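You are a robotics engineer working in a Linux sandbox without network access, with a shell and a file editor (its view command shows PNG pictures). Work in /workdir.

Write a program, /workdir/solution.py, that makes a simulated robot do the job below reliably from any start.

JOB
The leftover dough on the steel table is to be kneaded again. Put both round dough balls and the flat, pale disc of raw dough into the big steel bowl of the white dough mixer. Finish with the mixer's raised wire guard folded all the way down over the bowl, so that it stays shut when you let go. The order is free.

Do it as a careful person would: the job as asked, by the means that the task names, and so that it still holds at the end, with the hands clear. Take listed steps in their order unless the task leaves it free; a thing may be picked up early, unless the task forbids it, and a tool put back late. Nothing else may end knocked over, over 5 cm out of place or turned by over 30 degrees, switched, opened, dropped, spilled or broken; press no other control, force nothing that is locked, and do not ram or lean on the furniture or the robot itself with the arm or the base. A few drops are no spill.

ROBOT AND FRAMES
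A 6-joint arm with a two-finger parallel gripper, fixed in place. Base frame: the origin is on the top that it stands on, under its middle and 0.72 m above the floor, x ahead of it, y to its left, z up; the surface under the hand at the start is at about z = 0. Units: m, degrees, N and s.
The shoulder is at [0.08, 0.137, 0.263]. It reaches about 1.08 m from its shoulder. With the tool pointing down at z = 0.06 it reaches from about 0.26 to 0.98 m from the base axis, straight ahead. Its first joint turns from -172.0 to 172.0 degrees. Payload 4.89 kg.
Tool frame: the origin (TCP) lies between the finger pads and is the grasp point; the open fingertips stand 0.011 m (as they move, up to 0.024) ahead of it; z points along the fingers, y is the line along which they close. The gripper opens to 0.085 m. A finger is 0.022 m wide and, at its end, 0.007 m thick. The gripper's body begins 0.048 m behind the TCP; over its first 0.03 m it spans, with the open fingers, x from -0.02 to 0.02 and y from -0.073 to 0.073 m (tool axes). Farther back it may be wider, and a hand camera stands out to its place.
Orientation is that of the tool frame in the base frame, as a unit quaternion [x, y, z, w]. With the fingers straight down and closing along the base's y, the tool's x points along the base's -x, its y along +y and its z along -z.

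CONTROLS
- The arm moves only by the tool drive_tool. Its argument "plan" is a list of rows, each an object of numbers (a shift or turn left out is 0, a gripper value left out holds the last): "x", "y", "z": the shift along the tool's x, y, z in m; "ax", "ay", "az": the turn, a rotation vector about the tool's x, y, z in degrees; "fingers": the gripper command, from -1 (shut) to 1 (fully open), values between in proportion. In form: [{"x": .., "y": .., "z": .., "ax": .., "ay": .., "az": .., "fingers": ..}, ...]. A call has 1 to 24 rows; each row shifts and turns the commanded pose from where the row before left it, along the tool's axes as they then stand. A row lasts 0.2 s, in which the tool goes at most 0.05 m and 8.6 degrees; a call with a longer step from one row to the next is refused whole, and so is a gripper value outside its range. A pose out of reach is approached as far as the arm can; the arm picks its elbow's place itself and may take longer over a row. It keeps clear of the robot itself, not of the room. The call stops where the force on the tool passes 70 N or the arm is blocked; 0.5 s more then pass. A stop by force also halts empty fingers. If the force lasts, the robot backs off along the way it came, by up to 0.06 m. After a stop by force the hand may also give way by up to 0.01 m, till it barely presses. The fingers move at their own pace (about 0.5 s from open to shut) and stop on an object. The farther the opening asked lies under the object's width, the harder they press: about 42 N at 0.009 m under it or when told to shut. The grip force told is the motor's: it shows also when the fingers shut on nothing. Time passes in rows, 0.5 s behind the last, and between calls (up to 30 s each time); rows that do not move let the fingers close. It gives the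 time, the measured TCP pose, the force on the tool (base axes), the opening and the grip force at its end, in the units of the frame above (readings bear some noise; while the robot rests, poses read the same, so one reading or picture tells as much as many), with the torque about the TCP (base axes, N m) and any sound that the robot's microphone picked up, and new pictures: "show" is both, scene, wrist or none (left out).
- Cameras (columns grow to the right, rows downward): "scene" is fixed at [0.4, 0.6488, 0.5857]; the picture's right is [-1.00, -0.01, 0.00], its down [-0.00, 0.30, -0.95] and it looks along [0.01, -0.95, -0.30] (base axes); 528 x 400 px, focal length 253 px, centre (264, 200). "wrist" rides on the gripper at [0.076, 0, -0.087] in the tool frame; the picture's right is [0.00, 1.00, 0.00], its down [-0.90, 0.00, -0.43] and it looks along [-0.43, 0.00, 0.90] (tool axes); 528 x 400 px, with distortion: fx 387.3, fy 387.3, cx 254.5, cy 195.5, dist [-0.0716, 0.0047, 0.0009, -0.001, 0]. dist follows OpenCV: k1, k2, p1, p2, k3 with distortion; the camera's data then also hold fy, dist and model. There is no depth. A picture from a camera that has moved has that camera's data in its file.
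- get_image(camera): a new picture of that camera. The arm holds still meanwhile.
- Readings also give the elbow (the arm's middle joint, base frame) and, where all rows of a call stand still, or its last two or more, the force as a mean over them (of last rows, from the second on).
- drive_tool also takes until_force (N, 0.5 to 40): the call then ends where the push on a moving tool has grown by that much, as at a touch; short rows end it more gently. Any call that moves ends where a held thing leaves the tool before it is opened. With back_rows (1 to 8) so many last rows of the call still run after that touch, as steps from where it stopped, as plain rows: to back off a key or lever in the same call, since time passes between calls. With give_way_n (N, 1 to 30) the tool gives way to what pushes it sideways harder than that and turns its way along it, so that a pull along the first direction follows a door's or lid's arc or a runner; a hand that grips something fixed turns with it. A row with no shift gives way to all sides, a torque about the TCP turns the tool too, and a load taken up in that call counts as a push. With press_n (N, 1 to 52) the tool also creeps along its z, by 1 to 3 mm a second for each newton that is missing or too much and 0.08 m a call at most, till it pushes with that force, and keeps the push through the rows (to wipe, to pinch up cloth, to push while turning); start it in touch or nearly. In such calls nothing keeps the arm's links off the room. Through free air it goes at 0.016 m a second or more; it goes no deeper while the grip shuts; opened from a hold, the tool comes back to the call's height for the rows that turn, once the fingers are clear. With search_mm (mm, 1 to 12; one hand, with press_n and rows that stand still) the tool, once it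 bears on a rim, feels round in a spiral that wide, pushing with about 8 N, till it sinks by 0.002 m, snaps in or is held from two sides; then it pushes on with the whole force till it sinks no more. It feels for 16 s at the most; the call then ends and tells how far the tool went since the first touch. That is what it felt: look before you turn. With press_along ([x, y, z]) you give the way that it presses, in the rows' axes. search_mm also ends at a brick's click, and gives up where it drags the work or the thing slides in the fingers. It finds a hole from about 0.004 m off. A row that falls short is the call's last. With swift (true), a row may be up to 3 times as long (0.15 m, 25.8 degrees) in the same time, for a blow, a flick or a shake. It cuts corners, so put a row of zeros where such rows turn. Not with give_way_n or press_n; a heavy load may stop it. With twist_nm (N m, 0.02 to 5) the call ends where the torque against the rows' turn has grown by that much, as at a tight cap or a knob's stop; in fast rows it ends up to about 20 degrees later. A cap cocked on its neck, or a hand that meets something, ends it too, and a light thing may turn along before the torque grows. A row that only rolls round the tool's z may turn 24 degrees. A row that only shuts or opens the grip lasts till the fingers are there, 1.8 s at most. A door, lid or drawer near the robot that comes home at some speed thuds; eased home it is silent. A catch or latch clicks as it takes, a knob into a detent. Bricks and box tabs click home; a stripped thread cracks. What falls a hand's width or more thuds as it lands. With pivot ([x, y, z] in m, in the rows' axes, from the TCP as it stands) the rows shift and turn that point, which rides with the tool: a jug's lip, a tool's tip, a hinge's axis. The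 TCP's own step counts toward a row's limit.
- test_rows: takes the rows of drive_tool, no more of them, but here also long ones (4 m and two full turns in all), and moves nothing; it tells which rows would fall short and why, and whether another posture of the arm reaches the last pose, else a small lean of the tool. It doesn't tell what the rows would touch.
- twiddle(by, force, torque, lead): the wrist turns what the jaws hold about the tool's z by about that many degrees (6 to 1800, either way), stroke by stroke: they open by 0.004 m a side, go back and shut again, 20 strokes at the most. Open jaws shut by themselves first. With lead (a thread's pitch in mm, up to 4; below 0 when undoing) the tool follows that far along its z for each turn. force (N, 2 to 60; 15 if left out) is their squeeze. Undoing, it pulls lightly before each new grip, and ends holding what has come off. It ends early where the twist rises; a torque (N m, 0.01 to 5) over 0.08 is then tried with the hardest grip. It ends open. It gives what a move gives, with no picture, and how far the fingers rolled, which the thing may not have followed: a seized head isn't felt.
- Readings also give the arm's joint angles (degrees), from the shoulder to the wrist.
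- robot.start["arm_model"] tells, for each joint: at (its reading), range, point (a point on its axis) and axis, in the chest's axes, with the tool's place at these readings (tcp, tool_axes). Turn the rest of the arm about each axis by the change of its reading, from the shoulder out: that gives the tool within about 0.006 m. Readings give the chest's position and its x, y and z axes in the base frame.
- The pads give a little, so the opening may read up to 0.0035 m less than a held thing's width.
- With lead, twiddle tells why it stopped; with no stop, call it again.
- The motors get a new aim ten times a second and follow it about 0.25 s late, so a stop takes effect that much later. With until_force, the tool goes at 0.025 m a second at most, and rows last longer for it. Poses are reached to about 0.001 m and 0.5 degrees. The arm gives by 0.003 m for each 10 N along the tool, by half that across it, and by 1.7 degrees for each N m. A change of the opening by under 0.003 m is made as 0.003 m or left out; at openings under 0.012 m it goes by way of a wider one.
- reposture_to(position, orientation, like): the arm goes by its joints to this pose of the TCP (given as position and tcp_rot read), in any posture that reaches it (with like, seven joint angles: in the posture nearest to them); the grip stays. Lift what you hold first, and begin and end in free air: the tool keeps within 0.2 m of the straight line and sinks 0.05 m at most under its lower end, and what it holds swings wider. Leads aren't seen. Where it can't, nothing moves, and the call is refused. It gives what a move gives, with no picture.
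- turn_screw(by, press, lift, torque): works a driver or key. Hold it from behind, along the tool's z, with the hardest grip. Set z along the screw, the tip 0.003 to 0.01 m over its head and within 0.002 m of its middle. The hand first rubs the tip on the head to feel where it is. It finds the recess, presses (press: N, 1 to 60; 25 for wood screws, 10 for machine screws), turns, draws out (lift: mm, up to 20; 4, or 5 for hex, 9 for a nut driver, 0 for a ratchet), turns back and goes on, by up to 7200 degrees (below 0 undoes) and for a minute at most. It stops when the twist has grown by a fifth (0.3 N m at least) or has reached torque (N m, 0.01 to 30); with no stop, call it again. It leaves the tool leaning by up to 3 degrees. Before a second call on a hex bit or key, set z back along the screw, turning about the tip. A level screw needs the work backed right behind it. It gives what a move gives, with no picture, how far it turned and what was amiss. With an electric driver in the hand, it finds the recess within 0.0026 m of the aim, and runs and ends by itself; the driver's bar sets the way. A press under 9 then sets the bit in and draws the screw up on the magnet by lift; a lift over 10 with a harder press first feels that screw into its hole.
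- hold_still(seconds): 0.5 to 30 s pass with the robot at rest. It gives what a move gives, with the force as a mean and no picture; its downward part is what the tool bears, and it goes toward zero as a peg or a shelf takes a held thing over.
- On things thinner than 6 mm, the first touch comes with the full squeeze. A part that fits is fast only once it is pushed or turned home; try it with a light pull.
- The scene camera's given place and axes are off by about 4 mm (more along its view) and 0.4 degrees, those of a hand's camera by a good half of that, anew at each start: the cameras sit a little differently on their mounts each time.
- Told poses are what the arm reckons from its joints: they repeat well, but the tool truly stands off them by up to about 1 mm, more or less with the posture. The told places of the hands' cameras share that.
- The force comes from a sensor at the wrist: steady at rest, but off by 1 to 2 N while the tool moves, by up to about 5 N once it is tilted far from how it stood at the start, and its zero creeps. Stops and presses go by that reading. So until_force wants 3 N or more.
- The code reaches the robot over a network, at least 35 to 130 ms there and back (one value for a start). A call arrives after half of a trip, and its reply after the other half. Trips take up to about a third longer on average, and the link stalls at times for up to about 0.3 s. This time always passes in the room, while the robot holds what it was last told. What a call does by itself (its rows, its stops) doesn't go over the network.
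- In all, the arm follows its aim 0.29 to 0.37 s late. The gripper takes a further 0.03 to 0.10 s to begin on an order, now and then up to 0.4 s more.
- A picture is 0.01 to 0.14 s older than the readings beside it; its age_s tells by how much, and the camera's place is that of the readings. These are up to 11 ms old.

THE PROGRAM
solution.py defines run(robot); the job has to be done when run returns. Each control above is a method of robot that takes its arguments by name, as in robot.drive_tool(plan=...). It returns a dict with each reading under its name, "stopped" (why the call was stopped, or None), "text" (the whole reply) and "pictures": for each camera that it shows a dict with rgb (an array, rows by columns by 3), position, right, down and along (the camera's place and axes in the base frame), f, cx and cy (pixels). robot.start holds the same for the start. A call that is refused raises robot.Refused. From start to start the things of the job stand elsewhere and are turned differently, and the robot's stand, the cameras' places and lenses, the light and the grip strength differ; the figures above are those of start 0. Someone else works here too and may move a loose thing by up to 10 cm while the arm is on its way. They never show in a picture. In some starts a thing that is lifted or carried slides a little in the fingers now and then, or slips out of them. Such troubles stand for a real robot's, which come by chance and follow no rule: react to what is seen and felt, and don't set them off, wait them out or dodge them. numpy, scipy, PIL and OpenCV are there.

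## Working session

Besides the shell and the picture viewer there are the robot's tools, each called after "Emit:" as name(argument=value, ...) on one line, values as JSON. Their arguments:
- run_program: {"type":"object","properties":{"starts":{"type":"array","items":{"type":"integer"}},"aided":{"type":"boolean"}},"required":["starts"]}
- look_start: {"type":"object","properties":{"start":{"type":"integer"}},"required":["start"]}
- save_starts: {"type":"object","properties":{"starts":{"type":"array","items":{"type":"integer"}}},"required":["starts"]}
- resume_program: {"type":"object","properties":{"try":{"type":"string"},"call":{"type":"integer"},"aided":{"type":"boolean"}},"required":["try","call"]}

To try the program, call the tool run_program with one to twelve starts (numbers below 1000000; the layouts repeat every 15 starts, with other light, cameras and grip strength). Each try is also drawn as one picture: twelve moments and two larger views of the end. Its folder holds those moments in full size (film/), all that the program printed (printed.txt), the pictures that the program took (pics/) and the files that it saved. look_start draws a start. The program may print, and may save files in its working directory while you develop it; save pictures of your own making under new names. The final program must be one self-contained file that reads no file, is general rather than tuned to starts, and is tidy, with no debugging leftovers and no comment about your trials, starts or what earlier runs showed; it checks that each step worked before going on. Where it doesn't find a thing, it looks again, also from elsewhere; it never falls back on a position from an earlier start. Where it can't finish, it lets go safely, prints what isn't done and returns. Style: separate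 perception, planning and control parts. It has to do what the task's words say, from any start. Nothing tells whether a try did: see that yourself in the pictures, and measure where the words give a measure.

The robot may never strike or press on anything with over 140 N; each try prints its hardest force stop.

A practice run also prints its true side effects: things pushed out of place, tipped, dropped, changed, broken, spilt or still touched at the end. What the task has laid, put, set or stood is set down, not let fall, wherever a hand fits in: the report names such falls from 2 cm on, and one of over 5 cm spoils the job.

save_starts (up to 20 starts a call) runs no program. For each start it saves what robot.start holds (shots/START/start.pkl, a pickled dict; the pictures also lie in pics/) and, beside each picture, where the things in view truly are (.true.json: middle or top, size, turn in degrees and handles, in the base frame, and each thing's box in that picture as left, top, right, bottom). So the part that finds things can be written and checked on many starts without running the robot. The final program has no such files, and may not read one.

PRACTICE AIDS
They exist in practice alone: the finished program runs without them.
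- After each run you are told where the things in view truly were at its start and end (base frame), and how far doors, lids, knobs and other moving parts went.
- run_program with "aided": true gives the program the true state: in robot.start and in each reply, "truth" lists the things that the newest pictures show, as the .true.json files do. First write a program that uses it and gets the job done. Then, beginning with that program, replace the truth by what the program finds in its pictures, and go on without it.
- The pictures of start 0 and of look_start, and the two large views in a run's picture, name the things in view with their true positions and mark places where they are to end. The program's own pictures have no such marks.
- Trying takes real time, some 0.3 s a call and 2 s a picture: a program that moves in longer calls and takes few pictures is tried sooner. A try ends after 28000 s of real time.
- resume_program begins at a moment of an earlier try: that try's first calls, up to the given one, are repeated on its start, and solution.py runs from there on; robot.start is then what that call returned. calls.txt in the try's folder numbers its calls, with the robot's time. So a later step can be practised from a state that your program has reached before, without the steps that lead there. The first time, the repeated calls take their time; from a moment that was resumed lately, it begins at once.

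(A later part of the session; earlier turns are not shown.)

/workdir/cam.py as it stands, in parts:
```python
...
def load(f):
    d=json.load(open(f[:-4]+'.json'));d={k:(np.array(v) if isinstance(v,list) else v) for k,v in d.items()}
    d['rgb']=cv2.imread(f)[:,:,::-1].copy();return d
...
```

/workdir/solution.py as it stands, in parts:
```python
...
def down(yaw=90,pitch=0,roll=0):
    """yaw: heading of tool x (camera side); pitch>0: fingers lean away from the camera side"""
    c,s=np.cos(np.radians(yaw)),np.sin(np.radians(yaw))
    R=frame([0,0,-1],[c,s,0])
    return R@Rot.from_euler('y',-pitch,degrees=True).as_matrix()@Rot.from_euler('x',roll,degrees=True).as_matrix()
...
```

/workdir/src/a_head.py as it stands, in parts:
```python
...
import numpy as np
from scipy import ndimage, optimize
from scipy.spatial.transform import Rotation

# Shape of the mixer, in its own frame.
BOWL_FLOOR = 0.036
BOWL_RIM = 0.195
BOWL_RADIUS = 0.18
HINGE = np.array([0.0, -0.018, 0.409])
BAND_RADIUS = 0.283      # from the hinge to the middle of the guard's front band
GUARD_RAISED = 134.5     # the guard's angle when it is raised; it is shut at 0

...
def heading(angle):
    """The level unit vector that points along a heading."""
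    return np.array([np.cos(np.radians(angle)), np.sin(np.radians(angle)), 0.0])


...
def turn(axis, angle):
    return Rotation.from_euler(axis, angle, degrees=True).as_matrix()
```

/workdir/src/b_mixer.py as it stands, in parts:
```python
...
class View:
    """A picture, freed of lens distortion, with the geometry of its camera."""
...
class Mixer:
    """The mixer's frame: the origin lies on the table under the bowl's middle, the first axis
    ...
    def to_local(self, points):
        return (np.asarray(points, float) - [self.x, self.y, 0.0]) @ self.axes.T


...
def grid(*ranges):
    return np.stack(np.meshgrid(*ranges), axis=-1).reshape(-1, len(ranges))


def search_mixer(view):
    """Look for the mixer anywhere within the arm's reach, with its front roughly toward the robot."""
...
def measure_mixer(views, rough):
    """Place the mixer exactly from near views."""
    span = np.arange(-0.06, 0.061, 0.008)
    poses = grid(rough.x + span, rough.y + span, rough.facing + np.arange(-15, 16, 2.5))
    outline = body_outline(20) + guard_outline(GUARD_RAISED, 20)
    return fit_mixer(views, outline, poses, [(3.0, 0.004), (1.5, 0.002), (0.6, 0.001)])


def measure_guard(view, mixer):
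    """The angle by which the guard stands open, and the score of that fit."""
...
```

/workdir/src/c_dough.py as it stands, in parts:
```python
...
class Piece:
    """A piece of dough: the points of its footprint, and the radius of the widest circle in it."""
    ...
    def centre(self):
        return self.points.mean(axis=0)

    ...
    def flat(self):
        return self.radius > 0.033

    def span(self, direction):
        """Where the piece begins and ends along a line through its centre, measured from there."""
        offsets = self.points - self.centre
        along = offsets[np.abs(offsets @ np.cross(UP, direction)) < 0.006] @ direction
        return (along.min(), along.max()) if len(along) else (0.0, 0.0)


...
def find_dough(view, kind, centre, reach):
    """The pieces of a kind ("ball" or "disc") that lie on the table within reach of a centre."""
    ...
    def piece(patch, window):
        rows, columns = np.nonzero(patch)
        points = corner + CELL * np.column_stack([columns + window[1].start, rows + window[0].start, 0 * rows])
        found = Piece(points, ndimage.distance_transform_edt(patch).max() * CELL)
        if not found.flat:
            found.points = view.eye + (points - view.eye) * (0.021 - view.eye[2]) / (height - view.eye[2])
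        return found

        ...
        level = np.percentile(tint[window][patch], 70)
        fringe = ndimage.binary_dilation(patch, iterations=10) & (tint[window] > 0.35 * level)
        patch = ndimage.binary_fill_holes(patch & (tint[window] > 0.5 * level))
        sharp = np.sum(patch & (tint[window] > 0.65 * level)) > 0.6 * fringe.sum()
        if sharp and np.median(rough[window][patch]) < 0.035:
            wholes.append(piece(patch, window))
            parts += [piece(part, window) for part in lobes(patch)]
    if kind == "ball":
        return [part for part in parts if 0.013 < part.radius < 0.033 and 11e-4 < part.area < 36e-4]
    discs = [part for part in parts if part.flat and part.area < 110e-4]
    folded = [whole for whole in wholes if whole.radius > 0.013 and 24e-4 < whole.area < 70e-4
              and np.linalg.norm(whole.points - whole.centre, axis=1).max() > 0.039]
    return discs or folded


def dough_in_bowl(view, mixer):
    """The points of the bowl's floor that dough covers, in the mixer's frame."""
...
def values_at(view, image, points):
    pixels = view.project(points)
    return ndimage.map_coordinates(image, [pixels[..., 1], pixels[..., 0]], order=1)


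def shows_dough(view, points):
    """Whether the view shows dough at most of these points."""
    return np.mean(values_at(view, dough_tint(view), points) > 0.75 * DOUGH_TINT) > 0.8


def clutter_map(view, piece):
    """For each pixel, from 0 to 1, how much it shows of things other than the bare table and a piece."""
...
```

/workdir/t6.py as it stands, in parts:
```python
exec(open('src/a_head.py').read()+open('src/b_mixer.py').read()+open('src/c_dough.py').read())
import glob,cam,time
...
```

```bash
cd /workdir; python3 - <<'E'
s=open('src/c_dough.py').read()
s=s.replace("return self.radius > 0.033","return self.radius > 0.034")
s=s.replace("if 0.013 < part.radius < 0.033 and 11e-4 < part.area < 36e-4]","if not part.flat and part.radius > 0.0178 and 13e-4 < part.area < 42e-4]")
s=s.replace("whole.radius > 0.013 and 24e-4 < whole.area < 70e-4","whole.radius > 0.0178 and 30e-4 < whole.area < 80e-4").replace(".max() > 0.039]",".max() > 0.042]")
open('src/c_dough.py','w').write(s)
s=open('src/a_head.py').read()
s=s.replace("BAND_RADIUS = 0.283      # from the hinge to the middle of the guard's front band\n","BAND = np.array([0.0225, 0.203, -0.1995])   # from the hinge to the shut guard's band, between two wires\n")
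s=s.replace("from scipy import ndimage, optimize\n","from scipy import ndimage, optimize\nfrom scipy.spatial import cKDTree\n")
s=s.replace("UP = np","""# Shape of the robot.
FULL_OPENING = 0.085
FIRST_JOINT = np.array([0.06, 0.0, 0.0])
WRIST = np.array([0.0, 0.0, -0.242])        # in the tool frame
FOREARM_OFFSET = 0.127                      # the forearm runs this far to the right of the wrist
HAND = np.array([                           # balls (x, y, z, radius) that cover the open hand
    [0, -0.046, 0.002, 0.012], [0, 0.046, 0.002, 0.012], [0, -0.053, -0.05, 0.022], [0, 0.053, -0.05, 0.022],
    [0, 0, -0.09, 0.045], [0, 0, -0.14, 0.045], [0, 0, -0.19, 0.048], [*WRIST, 0.06], [0, 0, -0.28, 0.058],
    [-0.033, 0, -0.10, 0.024], [0.077, 0, -0.10, 0.024]])

UP = np""")
open('src/a_head.py','w').write(s)
E
cat > src/d_plan.py <<'E'
# ======================================================================== planning

CARRY_HEIGHT = 0.27      # of the TCP, with room for a piece to hang over the bowl's rim
WIDEST_PINCH = 0.083     # anything wider is first notched on one side
CAGE_OPENING = 0.03      # the guard's band lies loosely between the fingers


@dataclass
class Pose:
    """A pose of the tool, and the opening that the fingers take on the way there."""
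    position: np.ndarray
    rotation: np.ndarray
    opening: float = None

    def back(self, distance):
        """The pose drawn back along the fingers."""
        return Pose(self.position - distance * self.rotation[:, 2], self.rotation)

    def back_to(self, height):
        """The pose drawn back along the fingers till the TCP is at a height."""
        return self.back((self.position[2] - height) / self.rotation[2, 2])

    def raised(self, distance):
        return Pose(self.position + distance * UP, self.rotation)

    def opened(self, opening):
        return Pose(self.position, self.rotation, opening)

    def to_base(self, points):
        return np.asarray(points, float) @ self.rotation.T + self.position


def hand_down(yaw, lean=0.0, toward=None):
    """Fingers down and the camera on the side of yaw; the hand's top leans that way, or toward a heading."""
    upright = np.column_stack([heading(yaw), heading(yaw - 90), -UP])
    axis = heading((yaw if toward is None else toward) + 90)
    return Rotation.from_rotvec(np.radians(lean) * axis).as_matrix() @ upright


def finger_reach(opening):
    """How far the fingertips stand ahead of the TCP; they swing forward as they close."""
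    return np.sqrt(0.057 ** 2 - (opening / 2 - 0.006) ** 2) - 0.0325


def in_front(mixer, place, lean=0.0, yaw=0.0):
    """A pose given in the mixer's frame, with the camera on the side away from the mixer."""
    return Pose(mixer.to_base(place), hand_down(mixer.facing + yaw, lean))


def swung(pose, angle):
    """The pose that turning only the arm's first joint leads to."""
    return Pose(turn("z", angle) @ (pose.position - FIRST_JOINT) + FIRST_JOINT, turn("z", angle) @ pose.rotation)


def routes_to(start, goal):
    """Ways to a goal: straight, or after a swing that takes the elbow away from the robot's own body."""
    yield [goal]
    for angle in (25, -25, 45, -45):
        yield [swung(start, angle / 2), swung(start, angle), goal]


def mixer_clearance(mixer, positions, rotation):
    """For each TCP position, the least gap between the mixer and the open hand with its wrist."""
    positions = np.atleast_2d(positions)
    wrists = positions + rotation @ WRIST
    out = wrists - FIRST_JOINT
    angles = np.arctan2(out[:, 1], out[:, 0]) - np.arcsin(FOREARM_OFFSET / np.hypot(out[:, 0], out[:, 1]).clip(0.2))
    ahead = np.column_stack([np.cos(angles), np.sin(angles), 0 * angles])
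    housing = [wrists - 0.10 * ahead + side * np.cross(ahead, UP) for side in (0, 0.065, FOREARM_OFFSET)]
    centres = np.concatenate([positions[:, None] + HAND[:, :3] @ rotation.T, np.stack(housing, axis=1)], axis=1)
    u, v, z = np.moveaxis(mixer.to_local(centres), -1, 0)
    wall = np.hypot(np.maximum(np.abs(np.hypot(u, v) - BOWL_RADIUS - 0.01) - 0.01, 0), np.maximum(z - BOWL_RIM, 0))
    spiral = np.hypot(u, v + 0.09) - 0.072
    head = np.linalg.norm(np.maximum([v + 0.005, 0.39 - z, np.abs(u) - 0.23], 0), axis=0)
    along = np.clip(0.714 * (v - HINGE[1]) + 0.70 * (z - HINGE[2]), 0, 0.2)
    guard = np.linalg.norm([np.abs(u) - 0.205, v - HINGE[1] - 0.714 * along, z - HINGE[2] - 0.70 * along], axis=0)
    radii = np.r_[HAND[:, 3], 0.058, 0.058, 0.058]
    return (np.min([wall, spiral, head, guard - 0.01], axis=0) - radii).min(axis=1)


def way_clearance(mixer, positions, rotation):
    """The same, over the whole way along the fingers from the carrying height down to each position."""
    return np.min([mixer_clearance(mixer, positions - back * rotation[:, 2], rotation)
                   for back in np.arange(0, CARRY_HEIGHT - np.min(positions[..., 2]) + 0.02, 0.03)], axis=0)


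@dataclass
class Grasp:
    """A pinch across a piece, with the fingertips just over the table on either side of its middle."""
    middle: np.ndarray
    width: float
    yaw: float
    lean: float

    @classmethod
    def across(cls, piece, yaw, lean):
        line = heading(yaw - 90)
        low, high = piece.span(line)
        tips = (0.0015 if piece.area > 42e-4 else 0.004) + 0.011 * np.sin(np.radians(lean))
        return cls((piece.centre + line * (low + high) / 2) * [1, 1, 0] + tips * UP, high - low, yaw, lean)

    def pose(self, opening=FULL_OPENING):
        return Pose(self.middle, hand_down(self.yaw, self.lean)).back(finger_reach(opening)).opened(opening)

    @property
    def closed(self):
        """The pose at which the fingers have sunk far enough into the dough to carry it."""
        return self.pose(min(0.032, 0.62 * self.width))

    def squeeze(self):
        count = int(np.ceil((FULL_OPENING - self.closed.opening) / 0.005))
        return [self.pose(opening) for opening in np.linspace(FULL_OPENING, self.closed.opening, count + 1)[1:]]

    def notch(self, side):
        """One finger stays on top of a wide piece and pins it, while the other pushes its edge in."""
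        rotation = hand_down(self.yaw, self.lean) @ turn("x", 6 * side)
        inward = -side * heading(self.yaw - 90)
        edge = self.middle - inward * (self.width / 2 + 0.005) + 0.0005 * UP
        return [Pose(edge + inward * (FULL_OPENING - opening)
                     - rotation @ [0, side * opening / 2, finger_reach(opening)], rotation, opening)
                for opening in np.linspace(FULL_OPENING, 0.046, 8)]


def plan_grasps(piece, view, mixer, present_yaw):
    """Grasps of a piece, best first: narrow, clear of other things, and with the hand kept toward
    the open space in front of the mixer."""
    clutter = clutter_map(view, piece)
    ranked = []
    for yaw in mixer.facing + np.arange(-135, 136, 15):
        for lean in (0, 12, 24):
            grasp = Grasp.across(piece, yaw, lean)
            pose = grasp.pose()
            gap = way_clearance(mixer, pose.position, pose.rotation)[0]
            aside = np.max(np.abs(mixer.to_local(pose.to_base(HAND[:, :3]))[:, 0]) + HAND[:, 3])
            landing = grid(np.linspace(-0.014, 0.014, 8), np.linspace(0.036, 0.058, 8))
            landing = np.vstack([landing, -landing]) + [0, 1] * np.sign(np.r_[landing, -landing]) * piece.flat * 0.012
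            landing = grasp.middle + landing @ [heading(yaw), heading(yaw - 90)] + 0.01 * UP
            cost = (grasp.width + 0.3 * values_at(view, clutter, landing).mean() + 3 * max(0.025 - gap, 0)
                    + 11 * max(aside - 0.17, 0) ** 2 + 0.0002 * abs(yaw - present_yaw) + 0.002 * lean)
            if gap > 0.004 and grasp.width > 0.015:
                ranked.append((cost, grasp))
    return [grasp for _, grasp in sorted(ranked, key=lambda entry: entry[0])]


def plan_placings(grasp, half_length, taken, mixer):
    """Ways (yaw, pose) to set a held piece on the bowl's floor, best first: the open hand keeps clear
    of the mixer, and the piece and the fingers keep clear of the points that are taken."""
    height = BOWL_FLOOR + grasp.closed.position[2] + 0.002
    spots = grid(np.arange(-0.10, 0.101, 0.01), np.arange(0.03, 0.121, 0.01), [height])
    spots = mixer.to_base(spots[np.hypot(spots[:, 0], spots[:, 1]) < 0.135 - 0.5 * half_length])
    others = cKDTree(mixer.to_base(np.vstack([taken[::7], [0, -1, 0]]))[:, :2])
    footprint = np.array([[-half_length, 0, 0.027], [half_length, 0, 0.027], [0, -0.046, 0.012], [0, 0.046, 0.012]])
    ranked = []
    for yaw in mixer.facing + np.arange(-120, 121, 15):
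        covered = spots[:, None] + footprint[:, :2] @ [heading(yaw), heading(yaw - 90)]
        room = (others.query(covered[..., :2])[0] - footprint[:, 2]).min(axis=1)
        for lean in (0, 5, 10):
            rotation = hand_down(yaw, lean, toward=mixer.facing)
            gap = way_clearance(mixer, spots, rotation)
            cost = (3 * np.maximum(0.02 - gap, 0) + np.maximum(0.012 - room, 0)
                    + 0.00005 * abs(yaw - grasp.yaw) + 0.0005 * lean + 1.0 * (gap < 0.006))
            best = cost.argmin()
            if gap[best] >= 0.006:
                ranked.append((cost[best], yaw, Pose(spots[best], rotation).raised(0.0003 * lean)))
    return [(yaw, pose) for _, yaw, pose in sorted(ranked, key=lambda entry: entry[0])]


def carry_route(grasp, yaw, placing, mixer):
    """Up from the table, round to the placing's yaw in front of the bowl, and in over its rim."""
    lifted = grasp.closed.back_to(CARRY_HEIGHT)
    entry = placing.back_to(CARRY_HEIGHT)
    gate = Pose(mixer.to_base([0.5 * mixer.to_local(entry.position)[0], 0.25, CARRY_HEIGHT]), entry.rotation)
    halfway = Pose((lifted.position + gate.position) / 2, hand_down((grasp.yaw + yaw) / 2))
    return [lifted, halfway, gate, entry]


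def cage_pose(mixer, angle):
    """The pose at which the guard's band lies between the fingers when the guard is open by an angle.
    Near the end the band is held nearer the tips, and higher, to keep the lower finger off the rim."""
    rotation = hand_down(mixer.facing + 90, 74 - 34 * angle / GUARD_RAISED, toward=mixer.facing)
    ending = np.clip(1 - angle / 20, 0, 1)
    band = Pose(mixer.to_base(HINGE + turn("x", angle) @ BAND), rotation)
    return band.back(0.012 * ending).raised(0.008 * ending)


E
cat > t7.py <<'E'
exec(''.join(open(f'src/{n}.py').read() for n in ('a_head','b_mixer','c_dough','d_plan')))
import glob,cam,time
print([round(finger_reach(w),4) for w in (0.085,0.05,0.03)])
F=sorted(glob.glob(f'runs/012_start1/pics/*_wrist.png'));v=View(cam.load(F[5]));m=Mixer(.24,-.759,90)
taken=np.zeros((0,3))
for k in ('disc','ball'):
    for p in find_dough(v,k,[.3,-.38],.45):
        t=time.time();G=plan_grasps(p,v,m,90);print(k,G[0],len(G),round(time.time()-t,2))
        L=0.028 if k=='disc' else 0.006
        t=time.time();P=plan_placings(G[0],L,taken,m);yaw,pose=P[0]
        print('   place',yaw,m.to_local(pose.position),pose.rotation[:,2],way_clearance(m,pose.position,pose.rotation),len(P),round(time.time()-t,2))
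        g=grid(np.arange(-L-.027,L+.027,.001),np.arange(-.025,.025,.001),[0]);g=g[np.hypot(np.maximum(abs(g[:,0])-L,0),g[:,1])<.026]
        if len(taken): print('   room',cKDTree(taken[:,:2]).query(m.to_local(pose.to_base(g))[:,:2])[0].min())
        taken=np.vstack([taken,m.to_local(pose.to_base(g))])
        for d in ([.1,0],[-.1,0],[0,-.1],[0,.1],[-.06,-.08],[0,-.14]):
            q=Piece(p.points+[*d,0],p.radius);G=plan_grasps(q,v,m,90);print('      moved',d,G[0] if G else None)
E
python3 t7.py
```

```text
[np.float64(0.0113), np.float64(0.0212), np.float64(0.0238)]
disc Grasp(middle=array([ 0.1695, -0.3696,  0.0015]), width=np.float64(0.09899999999999998), yaw=np.int64(90), lean=0) 57 0.13
   place 30 [-0.      0.08    0.0631] [ 0.  0. -1.] [0.02] 51 0.13
      moved [0.1, 0] Grasp(middle=array([ 0.2709, -0.3694,  0.0015]), width=np.float64(0.09828784258493006), yaw=np.int64(135), lean=0)
      moved [-0.1, 0] Grasp(middle=array([ 0.0713, -0.3702,  0.0015]), width=np.float64(0.09970205614730318), yaw=np.int64(45), lean=0)
      moved [0, -0.1] Grasp(middle=array([ 0.1695, -0.4696,  0.0015]), width=np.float64(0.09899999999999998), yaw=np.int64(90), lean=0)
      moved [0, 0.1] Grasp(middle=array([ 0.1695, -0.2696,  0.0015]), width=np.float64(0.09899999999999998), yaw=np.int64(90), lean=0)
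      moved [-0.06, -0.08] Grasp(middle=array([ 0.1109, -0.4497,  0.0015]), width=np.float64(0.09847818472546169), yaw=np.int64(60), lean=0)
      moved [0, -0.14] Grasp(middle=array([ 0.1698, -0.5098,  0.0038]), width=np.float64(0.09964764318739756), yaw=np.int64(105), lean=12)
ball Grasp(middle=array([ 0.3256, -0.4024,  0.004 ]), width=np.float64(0.0550671848972793), yaw=np.int64(90), lean=0) 57 0.12
   place 105 [0.06   0.03   0.0686] [-0.     -0.1736 -0.9848] [0.0215] 51 0.14
   room 0.017915967594221784
      moved [0.1, 0] Grasp(middle=array([ 0.426 , -0.4022,  0.0063]), width=np.float64(0.05649941733672403), yaw=np.int64(165), lean=12)
      moved [-0.1, 0] Grasp(middle=array([ 0.226 , -0.4024,  0.004 ]), width=np.float64(0.0549309287334973), yaw=np.int64(135), lean=0)
      moved [0, -0.1] Grasp(middle=array([ 0.3259, -0.5024,  0.004 ]), width=np.float64(0.05478605796693635), yaw=np.int64(105), lean=0)
      moved [0, 0.1] Grasp(middle=array([ 0.3256, -0.3024,  0.004 ]), width=np.float64(0.0550671848972793), yaw=np.int64(90), lean=0)
      moved [-0.06, -0.08] Grasp(middle=array([ 0.2663, -0.4822,  0.004 ]), width=np.float64(0.055135251263135766), yaw=np.int64(120), lean=0)
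      moved [0, -0.14] Grasp(middle=array([ 0.3256, -0.5423,  0.0085]), width=np.float64(0.05777195628418811), yaw=np.int64(75), lean=24)
ball Grasp(middle=array([ 0.3595, -0.2412,  0.004 ]), width=np.float64(0.05605052748473077), yaw=np.int64(90), lean=0) 57 0.11
   place -15 [-0.09    0.03    0.0686] [-0.     -0.1736 -0.9848] [0.0197] 51 0.14
   room 0.02030110270556681
      moved [0.1, 0] Grasp(middle=array([ 0.4597, -0.2412,  0.0085]), width=np.float64(0.053100499722376376), yaw=np.int64(180), lean=24)
      moved [-0.1, 0] Grasp(middle=array([ 0.2595, -0.2412,  0.004 ]), width=np.float64(0.0560505274847308), yaw=np.int64(90), lean=0)
      moved [0, -0.1] Grasp(middle=array([ 0.3595, -0.3412,  0.004 ]), width=np.float64(0.05605052748473077), yaw=np.int64(90), lean=0)
      moved [0, 0.1] Grasp(middle=array([ 0.3595, -0.1412,  0.004 ]), width=np.float64(0.05605052748473077), yaw=np.int64(90), lean=0)
      moved [-0.06, -0.08] Grasp(middle=array([ 0.2995, -0.3212,  0.004 ]), width=np.float64(0.05605052748473077), yaw=np.int64(90), lean=0)
      moved [0, -0.14] Grasp(middle=array([ 0.3597, -0.3812,  0.004 ]), width=np.float64(0.055855107998396575), yaw=np.int64(60), lean=0)
```

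```bash
cd /workdir; sed -i 's/radii = np.r_\[HAND\[:, 3\], 0.058, 0.058, 0.058\]/radii = np.r_[HAND[:, 3], 0.06, 0.06, 0.065]/' src/d_plan.py
cat > src/e_ctrl.py <<'E'
# ======================================================================== control

class Trouble(Exception):
    """A step did not work."""


class Lost(Trouble):
    """The piece is no longer between the fingers."""


class Arm:
    """Moves the tool through poses in the base frame and checks that it arrives."""

    def __init__(self, robot):
        self.robot = robot
        self.state = robot.start

    @property
    def pose(self):
        return Pose(np.array(self.state["position"], float), Rotation.from_quat(self.state["tcp_rot"]).as_matrix())

    def rows(self, poses, step, swing):
        rows, here = [], self.pose
        for pose in poses:
            shift = pose.position - here.position
            spin = Rotation.from_matrix(here.rotation.T @ pose.rotation).as_rotvec()
            count = int(max(np.linalg.norm(shift) / step, np.degrees(np.linalg.norm(spin)) / swing)) + 1
            for index in range(count):
                rotation = here.rotation @ Rotation.from_rotvec(spin * index / count).as_matrix()
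                values = np.r_[rotation.T @ shift, np.degrees(spin)] / count
                rows.append(dict(zip(("x", "y", "z", "ax", "ay", "az"), values.tolist())))
                if pose.opening is not None:
                    rows[-1]["fingers"] = float(np.clip(2 * pose.opening / FULL_OPENING - 1, -1, 1))
            here = pose
        return rows

    def can_reach(self, poses):
        try:
            return "fall short" not in self.robot.test_rows(plan=self.rows(poses, 1.0, 180))["text"]
        except self.robot.Refused:
            return False

    def move(self, poses, step=0.045, touch=None):
        """Go through the poses. With touch (a force), stop at a touch and tell whether there was one."""
        rows = self.rows(poses, step, 8.4)
        options = {} if touch is None else {"until_force": touch}
        for first in range(0, len(rows), 24):
            try:
                self.state = self.robot.drive_tool(plan=rows[first:first + 24], **options)
            except self.robot.Refused as refusal:
                raise Trouble(f"a move was refused: {refusal}") from refusal
            stop = self.state["stopped"]
            DEBUG(self, stop)
            if stop and "left the tool" in stop:
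                raise Lost("the piece slipped out of the fingers")
            if stop and touch is not None and "as was asked" in stop:
                return True
            if stop:
                raise Trouble(f"a move was stopped: {stop}")
            if "out of reach" in self.state["text"]:
                break
        if np.linalg.norm(self.pose.position - poses[-1].position) > 0.012:
            raise Trouble("a move fell short")
        return False

    def travel(self, goal):
        """Go to a pose through free air."""
        route = next((route for route in routes_to(self.pose, goal) if self.can_reach(route)), None)
        if route is None:
            raise Trouble("a pose is out of reach")
        self.move(route)

    def set_opening(self, opening):
        self.move([self.pose.opened(opening)])

    def look(self, camera="wrist"):
        return View(self.robot.get_image(camera=camera)["pictures"][camera])


def locate_mixer(arm):
    """Find the mixer roughly from afar, then place it exactly from two near views."""
    def far_views():
        yield View(arm.robot.start["pictures"]["scene"])
        for direction in (-60, -20, 20, 60):
            lookout = Pose(0.48 * heading(direction) + 0.75 * UP, hand_down(direction + 180, 15))
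            try:
                arm.travel(arm.pose.raised(max(0.72 - arm.pose.position[2], 0)))
                arm.travel(lookout)
            except Trouble:
                continue
            yield arm.look("scene")
            yield arm.look()

    for far_view in far_views():
        mixer, score = search_mixer(far_view)
        if score < 0.36:
            continue
        views = []
        for place, lean in (([0, 0.46, 0.50], 30), ([0, 0.26, 0.66], 20)):
            arm.travel(in_front(mixer, place, lean).opened(FULL_OPENING))
            views.append(arm.look())
            mixer, score = measure_mixer(views, mixer)
            NOTE("mixer", mixer, score)
            if score < 0.22:
                break
        else:
            return mixer
    raise Trouble("the mixer was not found")


class DoughMover:
    """Takes pieces of dough from the table and sets them down in the bowl."""

    LOOKOUTS = (([0, 0.43, 0.48], -20, 0), ([0.06, 0.40, 0.52], -5, 0), ([0.06, 0.43, 0.54], -32, 0),
                ([0, 0.42, 0.55], -5, 70), ([0, 0.42, 0.55], -5, -70))

    def __init__(self, arm, mixer):
        self.arm = arm
        self.mixer = mixer
        self.in_bowl = np.zeros((0, 3))
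        self.failed_grasps = []

    def transfer(self, kind):
        """Bring one piece of a kind into the bowl; tells whether that worked."""
        self.failed_grasps = []
        for _ in range(5):
            before = len(self.in_bowl) * CELL ** 2
            try:
                piece = self.search(kind)
                if piece is None:
                    return False
                grasp = self.pick(kind, piece)
                self.set_down(grasp, 0.028 if kind == "disc" else 0.006)
            except Trouble as trouble:
                print(f"{kind}: {trouble}")
                self.withdraw()
            self.look_into_bowl()
            NOTE("bowl", before * 1e4, len(self.in_bowl) * CELL ** 2 * 1e4)
            if len(self.in_bowl) * CELL ** 2 - before > (20e-4 if kind == "disc" else 9e-4):
                return True
        return False

    def search(self, kind):
        """Look over the table, from further places if need be, for the piece nearest the mixer's front."""
        middle = self.mixer.to_base([0, 0.38, 0])
        for place, lean, yaw in self.LOOKOUTS:
            lookout = in_front(self.mixer, place, lean, yaw).opened(FULL_OPENING)
            if self.arm.can_reach([lookout]):
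                self.arm.move([lookout])
                pieces = [piece for piece in find_dough(self.arm.look(), kind, middle, 0.45)
                          if np.linalg.norm(self.mixer.to_local(piece.centre)[:2]) > BOWL_RADIUS + 0.02]
                NOTE("search", [(p.centre.round(3), round(p.radius, 3), round(p.area * 1e4)) for p in pieces])
                if pieces:
                    return min(pieces, key=lambda piece: np.linalg.norm(piece.centre - middle))
        return None

    def find_again(self, kind, near):
        """Look for a piece where it was last seen; gives it and the view."""
        view = self.arm.look()
        pieces = find_dough(view, kind, near, 0.2)
        if not pieces:
            raise Trouble("the piece is no longer where it was")
        piece = min(pieces, key=lambda piece: np.linalg.norm(piece.centre - near))
        NOTE("again", piece.centre.round(3), round(piece.radius, 3), round(piece.area * 1e4))
        return piece, view

    def choose_grasp(self, piece, view, yaw):
        """The best grasp that the arm can reach and that has not failed already."""
        for grasp in plan_grasps(piece, view, self.mixer, yaw)[:40]:
            failed = any(np.linalg.norm(grasp.middle - other.middle) < 0.015 and abs(grasp.yaw - other.yaw) < 25
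                         for other in self.failed_grasps)
            if not failed and self.arm.can_reach([grasp.pose().back_to(CARRY_HEIGHT), grasp.pose()]):
                return grasp
        raise Trouble("the piece is out of reach")

    def approach(self, kind, piece):
        """Come down over a piece in stages, looking again at each, till it lies right under the hand."""
        arm = self.arm
        piece, view = self.find_again(kind, piece.centre)
        grasp = self.choose_grasp(piece, view, self.mixer.facing)
        for _ in range(4):
            arm.move([grasp.pose().back_to(CARRY_HEIGHT + 0.03)])
            grasp = self.choose_grasp(*self.find_again(kind, grasp.middle), grasp.yaw)
            arm.move([grasp.pose().back_to(CARRY_HEIGHT), grasp.pose().back_to(0.11)], step=0.03)
            piece, _ = self.find_again(kind, grasp.middle)
            closer = Grasp.across(piece, grasp.yaw, grasp.lean)
            if np.linalg.norm(closer.middle - grasp.middle) < 0.015:
                return closer, piece
            arm.move([grasp.pose().back_to(CARRY_HEIGHT)])
            grasp = self.choose_grasp(*self.find_again(kind, piece.centre), grasp.yaw)
        raise Trouble("the piece does not stay in place")

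    def lower(self, goal, grasp, piece):
        """Lower the open fingers gently about a piece, and see that it is still there."""
        self.arm.move([goal.back(0.06).opened(FULL_OPENING)], step=0.02)
        if self.arm.move([goal], step=0.005, touch=10) and self.arm.pose.position[2] > goal.position[2] + 0.005:
            self.failed_grasps.append(grasp)
            raise Trouble("a finger met something beside the piece")
        core = piece.points[np.linalg.norm(piece.points - piece.centre, axis=1) < 0.012]
        if not shows_dough(self.arm.look(), core):
            raise Trouble("the piece has moved")

    def pick(self, kind, piece):
        """Grip a piece and lift it a little; gives the grasp."""
        arm = self.arm
        grasp, piece = self.approach(kind, piece)
        NOTE(grasp)
        for side in (1, -1):
            if grasp.width > WIDEST_PINCH:
                stroke = grasp.notch(side)
                self.lower(stroke[0], grasp, piece)
                arm.move(stroke[1:])
                arm.set_opening(0.058)
                arm.move([arm.pose.back(0.025)], step=0.01)
                arm.move([grasp.pose().back_to(0.11).opened(FULL_OPENING)], step=0.03)
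                piece, _ = self.find_again(kind, grasp.middle)
                grasp = Grasp.across(piece, grasp.yaw, grasp.lean)
                NOTE(grasp)
        self.lower(grasp.pose(), grasp, piece)
        arm.move(grasp.squeeze())
        arm.move([grasp.closed.back(0.01), grasp.closed.back(0.03), grasp.closed.back(0.08)], step=0.026)
        if not self.holding():
            self.failed_grasps.append(grasp)
            raise Lost("the piece did not come up with the fingers")
        return grasp

    def holding(self):
        between = grid(np.linspace(0.004, 0.014, 5), np.linspace(-0.005, 0.005, 5), [0.004])
        return shows_dough(self.arm.look(), self.arm.pose.to_base(between))

    def set_down(self, grasp, half_length):
        """Carry the held piece to a free place in the bowl; failing that, put it back."""
        arm = self.arm
        for yaw, placing in plan_placings(grasp, half_length, self.in_bowl, self.mixer)[:25]:
            route = carry_route(grasp, yaw, placing, self.mixer)
            if arm.can_reach(route + [placing]):
                break
        else:
            self.release_at(grasp.closed.back(0.002))
            raise Trouble("no place in the bowl is in reach")
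        NOTE("place", yaw, self.mixer.to_local(placing.position), placing.rotation[:, 2])
        arm.move(route + [placing.back(0.035)], step=0.035)
        self.release_at(placing)
        arm.move([route[-1]], step=0.035)

    def release_at(self, pose):
        self.arm.move([pose], step=0.005, touch=8)
        self.arm.set_opening(FULL_OPENING)
        self.arm.move([self.arm.pose.back(0.035)], step=0.009)

    def withdraw(self):
        """After trouble: open the fingers and draw the hand back up the way that it came."""
        self.arm.set_opening(FULL_OPENING)
        if self.arm.pose.position[2] < CARRY_HEIGHT:
            self.arm.move([self.arm.pose.back_to(CARRY_HEIGHT)], step=0.025)

    def look_into_bowl(self):
        self.arm.move([in_front(self.mixer, [0, 0.16, 0.33], 4)])
        self.in_bowl = dough_in_bowl(self.arm.look(), self.mixer)


def lower_guard(arm, mixer, angle):
    """Take the guard's band loosely between the fingers and lead it down along its arc."""
    start = cage_pose(mixer, angle)
    arm.move([start.back(0.045).opened(CAGE_OPENING)], step=0.025)
    if arm.move([start], step=0.005, touch=6) and np.linalg.norm(arm.pose.position - start.position) > 0.008:
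        arm.move([start.back(0.08)], step=0.02)
        raise Trouble("a finger met the guard before its band was between the fingers")
    steps = np.r_[np.arange(angle, angle - 6, -2), np.arange(angle - 6, 12, -4), 10, 8, 6]
    arm.move([cage_pose(mixer, step) for step in steps[(steps < angle) & (steps >= 6)]] or [start])
    arm.move([cage_pose(mixer, step) for step in (4, 2, 1, 0)], step=0.003, touch=4)
    arm.move([arm.pose.back(0.024)], step=0.002)


def press_guard_home(arm, mixer):
    """Press on the band from above with the side of the shut fingers; tells whether it is right down."""
    home = Pose(mixer.to_base(HINGE + BAND), cage_pose(mixer, 0).rotation).back(0.010).raised(0.016)
    arm.move([arm.pose.back(0.01), home.back(0.03).raised(0.025).opened(0.0), home.raised(0.025)], step=0.01)
    for force in (6, 20, 35):
        touched = arm.move([home.raised(-0.007)], step=0.003, touch=force)
        excess = arm.pose.position[2] - home.position[2]
        NOTE("press", touched, excess)
        if excess < 0.003:
            break
    arm.move([arm.pose.raised(0.015), home.back(0.03).raised(0.03)], step=0.01)
    return touched and excess < 0.003


def shut_guard(arm, mixer):
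    """Fold the guard down, press it home and see that it stays so; tells whether it is shut."""
    arm.move([in_front(mixer, [0, 0.30, 0.45], 10), in_front(mixer, [0, 0.26, 0.66], 20)])
    views = [arm.look()]
    arm.move([cage_pose(mixer, GUARD_RAISED).back(0.11)])
    views.append(arm.look())
    closer, score = measure_mixer(views, mixer)
    NOTE("mixer", closer, score)
    if score > 0.17:
        mixer = closer
    lower_guard(arm, mixer, GUARD_RAISED)
    pressed = press_guard_home(arm, mixer)
    arm.move([Pose(mixer.to_base([0, 0.30, 0.34]), hand_down(mixer.facing + 90, 45, toward=mixer.facing)),
              in_front(mixer, [0, 0.38, 0.36], 45).opened(FULL_OPENING)])
    angle, score = measure_guard(arm.look(), mixer)
    NOTE("guard", angle, score)
    return pressed and angle < 3


def run(robot):
    arm = Arm(robot)
    undone = ["the dough disc is not in the bowl", "a dough ball is not in the bowl",
              "a dough ball is not in the bowl", "the guard is not shut"]
    try:
        mixer = locate_mixer(arm)
        mover = DoughMover(arm, mixer)
        for kind in ("disc", "ball", "ball"):
            if mover.transfer(kind):
                undone.remove(f"{'the' if kind == 'disc' else 'a'} dough {kind} is not in the bowl")
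        if shut_guard(arm, mixer):
            undone.remove("the guard is not shut")
    except Trouble as trouble:
        print(f"Stopped: {trouble}")
    print("Not done: " + "; ".join(undone) if undone else "Done: the dough is in the bowl and the guard is shut.")
E
cat > src/z_debug.py <<'E'


_log = []
def DEBUG(arm, stop):
    s = arm.state
    _log.append(f"t{s['t']} p{s['position']} F{s['contact_force']} w{s['width']} g{s['grip_force']} q{s['joint angles']} {stop or ''} " + ' '.join(x for x in s['text'].split('\n') if 'heard' in x or 'out of reach' in x))
    open('log.txt', 'w').write('\n'.join(_log) + '\n')
def NOTE(*a):
    _log.append('# ' + ' '.join(str(x) for x in a).replace('np.float64', '').replace('array', ''))
    open('log.txt', 'w').write('\n'.join(_log) + '\n')
np.set_printoptions(precision=4, suppress=True)
E
cat > build.sh <<'E'
#!/bin/bash
cd /workdir
if [ "$1" = final ]; then cat src/[a-e]_*.py | grep -v -E '^\s*(DEBUG|NOTE)\(' > solution.py
else cat src/[a-e]_*.py src/z_debug.py $1 > solution.py; fi
python3 -c "import solution" && wc -l solution.py
E
chmod +x build.sh; ./build.sh
```

```text
860 solution.py
```

Emit:
run_program(starts=[0,12])

```text
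start 0: the program ran to its end; ended at 161 s after 104 calls; force stops 0; side effects: none; picture: runs/015_start0/film.png
truly, at the start (base frame, m): masa ball middle [0.326, -0.402, 0.022]; masa ball middle [0.359, -0.242, 0.02]; raw arepa middle [0.17, -0.369, 0.007]; mixer guard middle [0.237, -0.752, 0.518], turned to 134.5 degrees (shut 0.0, open 134.0)
truly, at the end (base frame, m): mixer guard middle [0.237, -0.717, 0.315], turned to -0.0 degrees (shut 0.0, open 134.0); head lock lever middle [0.496, -0.526, 0.227], turned to 0.0 degrees (shut 0.0, open 90.0); feed tray middle [0.631, -0.447, 0.383], turned -90.0 degrees; grinder pusher middle [0.631, -0.546, 0.481], turned -90.0 degrees
truly, parts that move: mixer guard turns from 0 (shut) to 134 (open) degrees: 134.5 at the start, -0 to 134.5 on the way, -0 at the end; head lock lever turns from 0 (shut) to 90 (open) degrees: 0 at the start, 0 to 0 on the way, 0 at the end; grinder stop button slides from 0 (shut) to 4 (open) mm: -0 at the start, -0 to -0 on the way, -0 at the end; grinder start button slides from 0 (shut) to 4 (open) mm: -0 at the start, -0 to -0 on the way, -0 at the end; mixer bowl turns from 0 (shut) to 360 (open) degrees: 0 at the start, 0 to 0 on the way, 0 at the end; dough spiral turns from 0 (shut) to 360 (open) degrees: 0 at the start, 0 to 0 on the way, 0 at the end; mixer bowl turns from 0 (shut) to 360 (open) degrees: 0 at the start, 0 to 0 on the way, -0 at the end
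Not done: the guard is not shut

start 12: the program ran to its end; ended at 158 s after 105 calls; force stops 0; side effects: none; picture: runs/015_start12/film.png
truly, at the start (base frame, m): masa ball middle [0.326, -0.402, 0.022]; mixer bowl top [0.24, -0.759, 0.036], turned -90.0 degrees; masa ball middle [0.359, -0.242, 0.02]; raw arepa middle [0.17, -0.37, 0.007]; mixer guard middle [0.236, -0.752, 0.518], turned to 134.5 degrees (shut 0.0, open 134.0)
truly, at the end (base frame, m): mixer guard middle [0.236, -0.717, 0.315], turned to -0.0 degrees (shut 0.0, open 134.0); head lock lever middle [0.496, -0.526, 0.227], turned to 0.0 degrees (shut 0.0, open 90.0); feed tray middle [0.631, -0.447, 0.383], turned -90.0 degrees; grinder pusher middle [0.631, -0.546, 0.481], turned -90.0 degrees
truly, parts that move: mixer guard turns from 0 (shut) to 134 (open) degrees: 134.5 at the start, -0 to 134.5 on the way, -0 at the end; grinder stop button slides from 0 (shut) to 4 (open) mm: -0 at the start, -0 to -0 on the way, -0 at the end; grinder start button slides from 0 (shut) to 4 (open) mm: -0 at the start, -0 to -0 on the way, -0 at the end; head lock lever turns from 0 (shut) to 90 (open) degrees: 0 at the start, 0 to 0 on the way, 0 at the end; mixer bowl turns from 0 (shut) to 360 (open) degrees: 0 at the start, 0 to 0 on the way, 0 at the end; dough spiral turns from 0 (shut) to 360 (open) degrees: 0 at the start, 0 to 0 on the way, 0 at the end; mixer bowl turns from 0 (shut) to 360 (open) degrees: 0 at the start, 0 to 0 on the way, -0 at the end
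Not done: the guard is not shut
```

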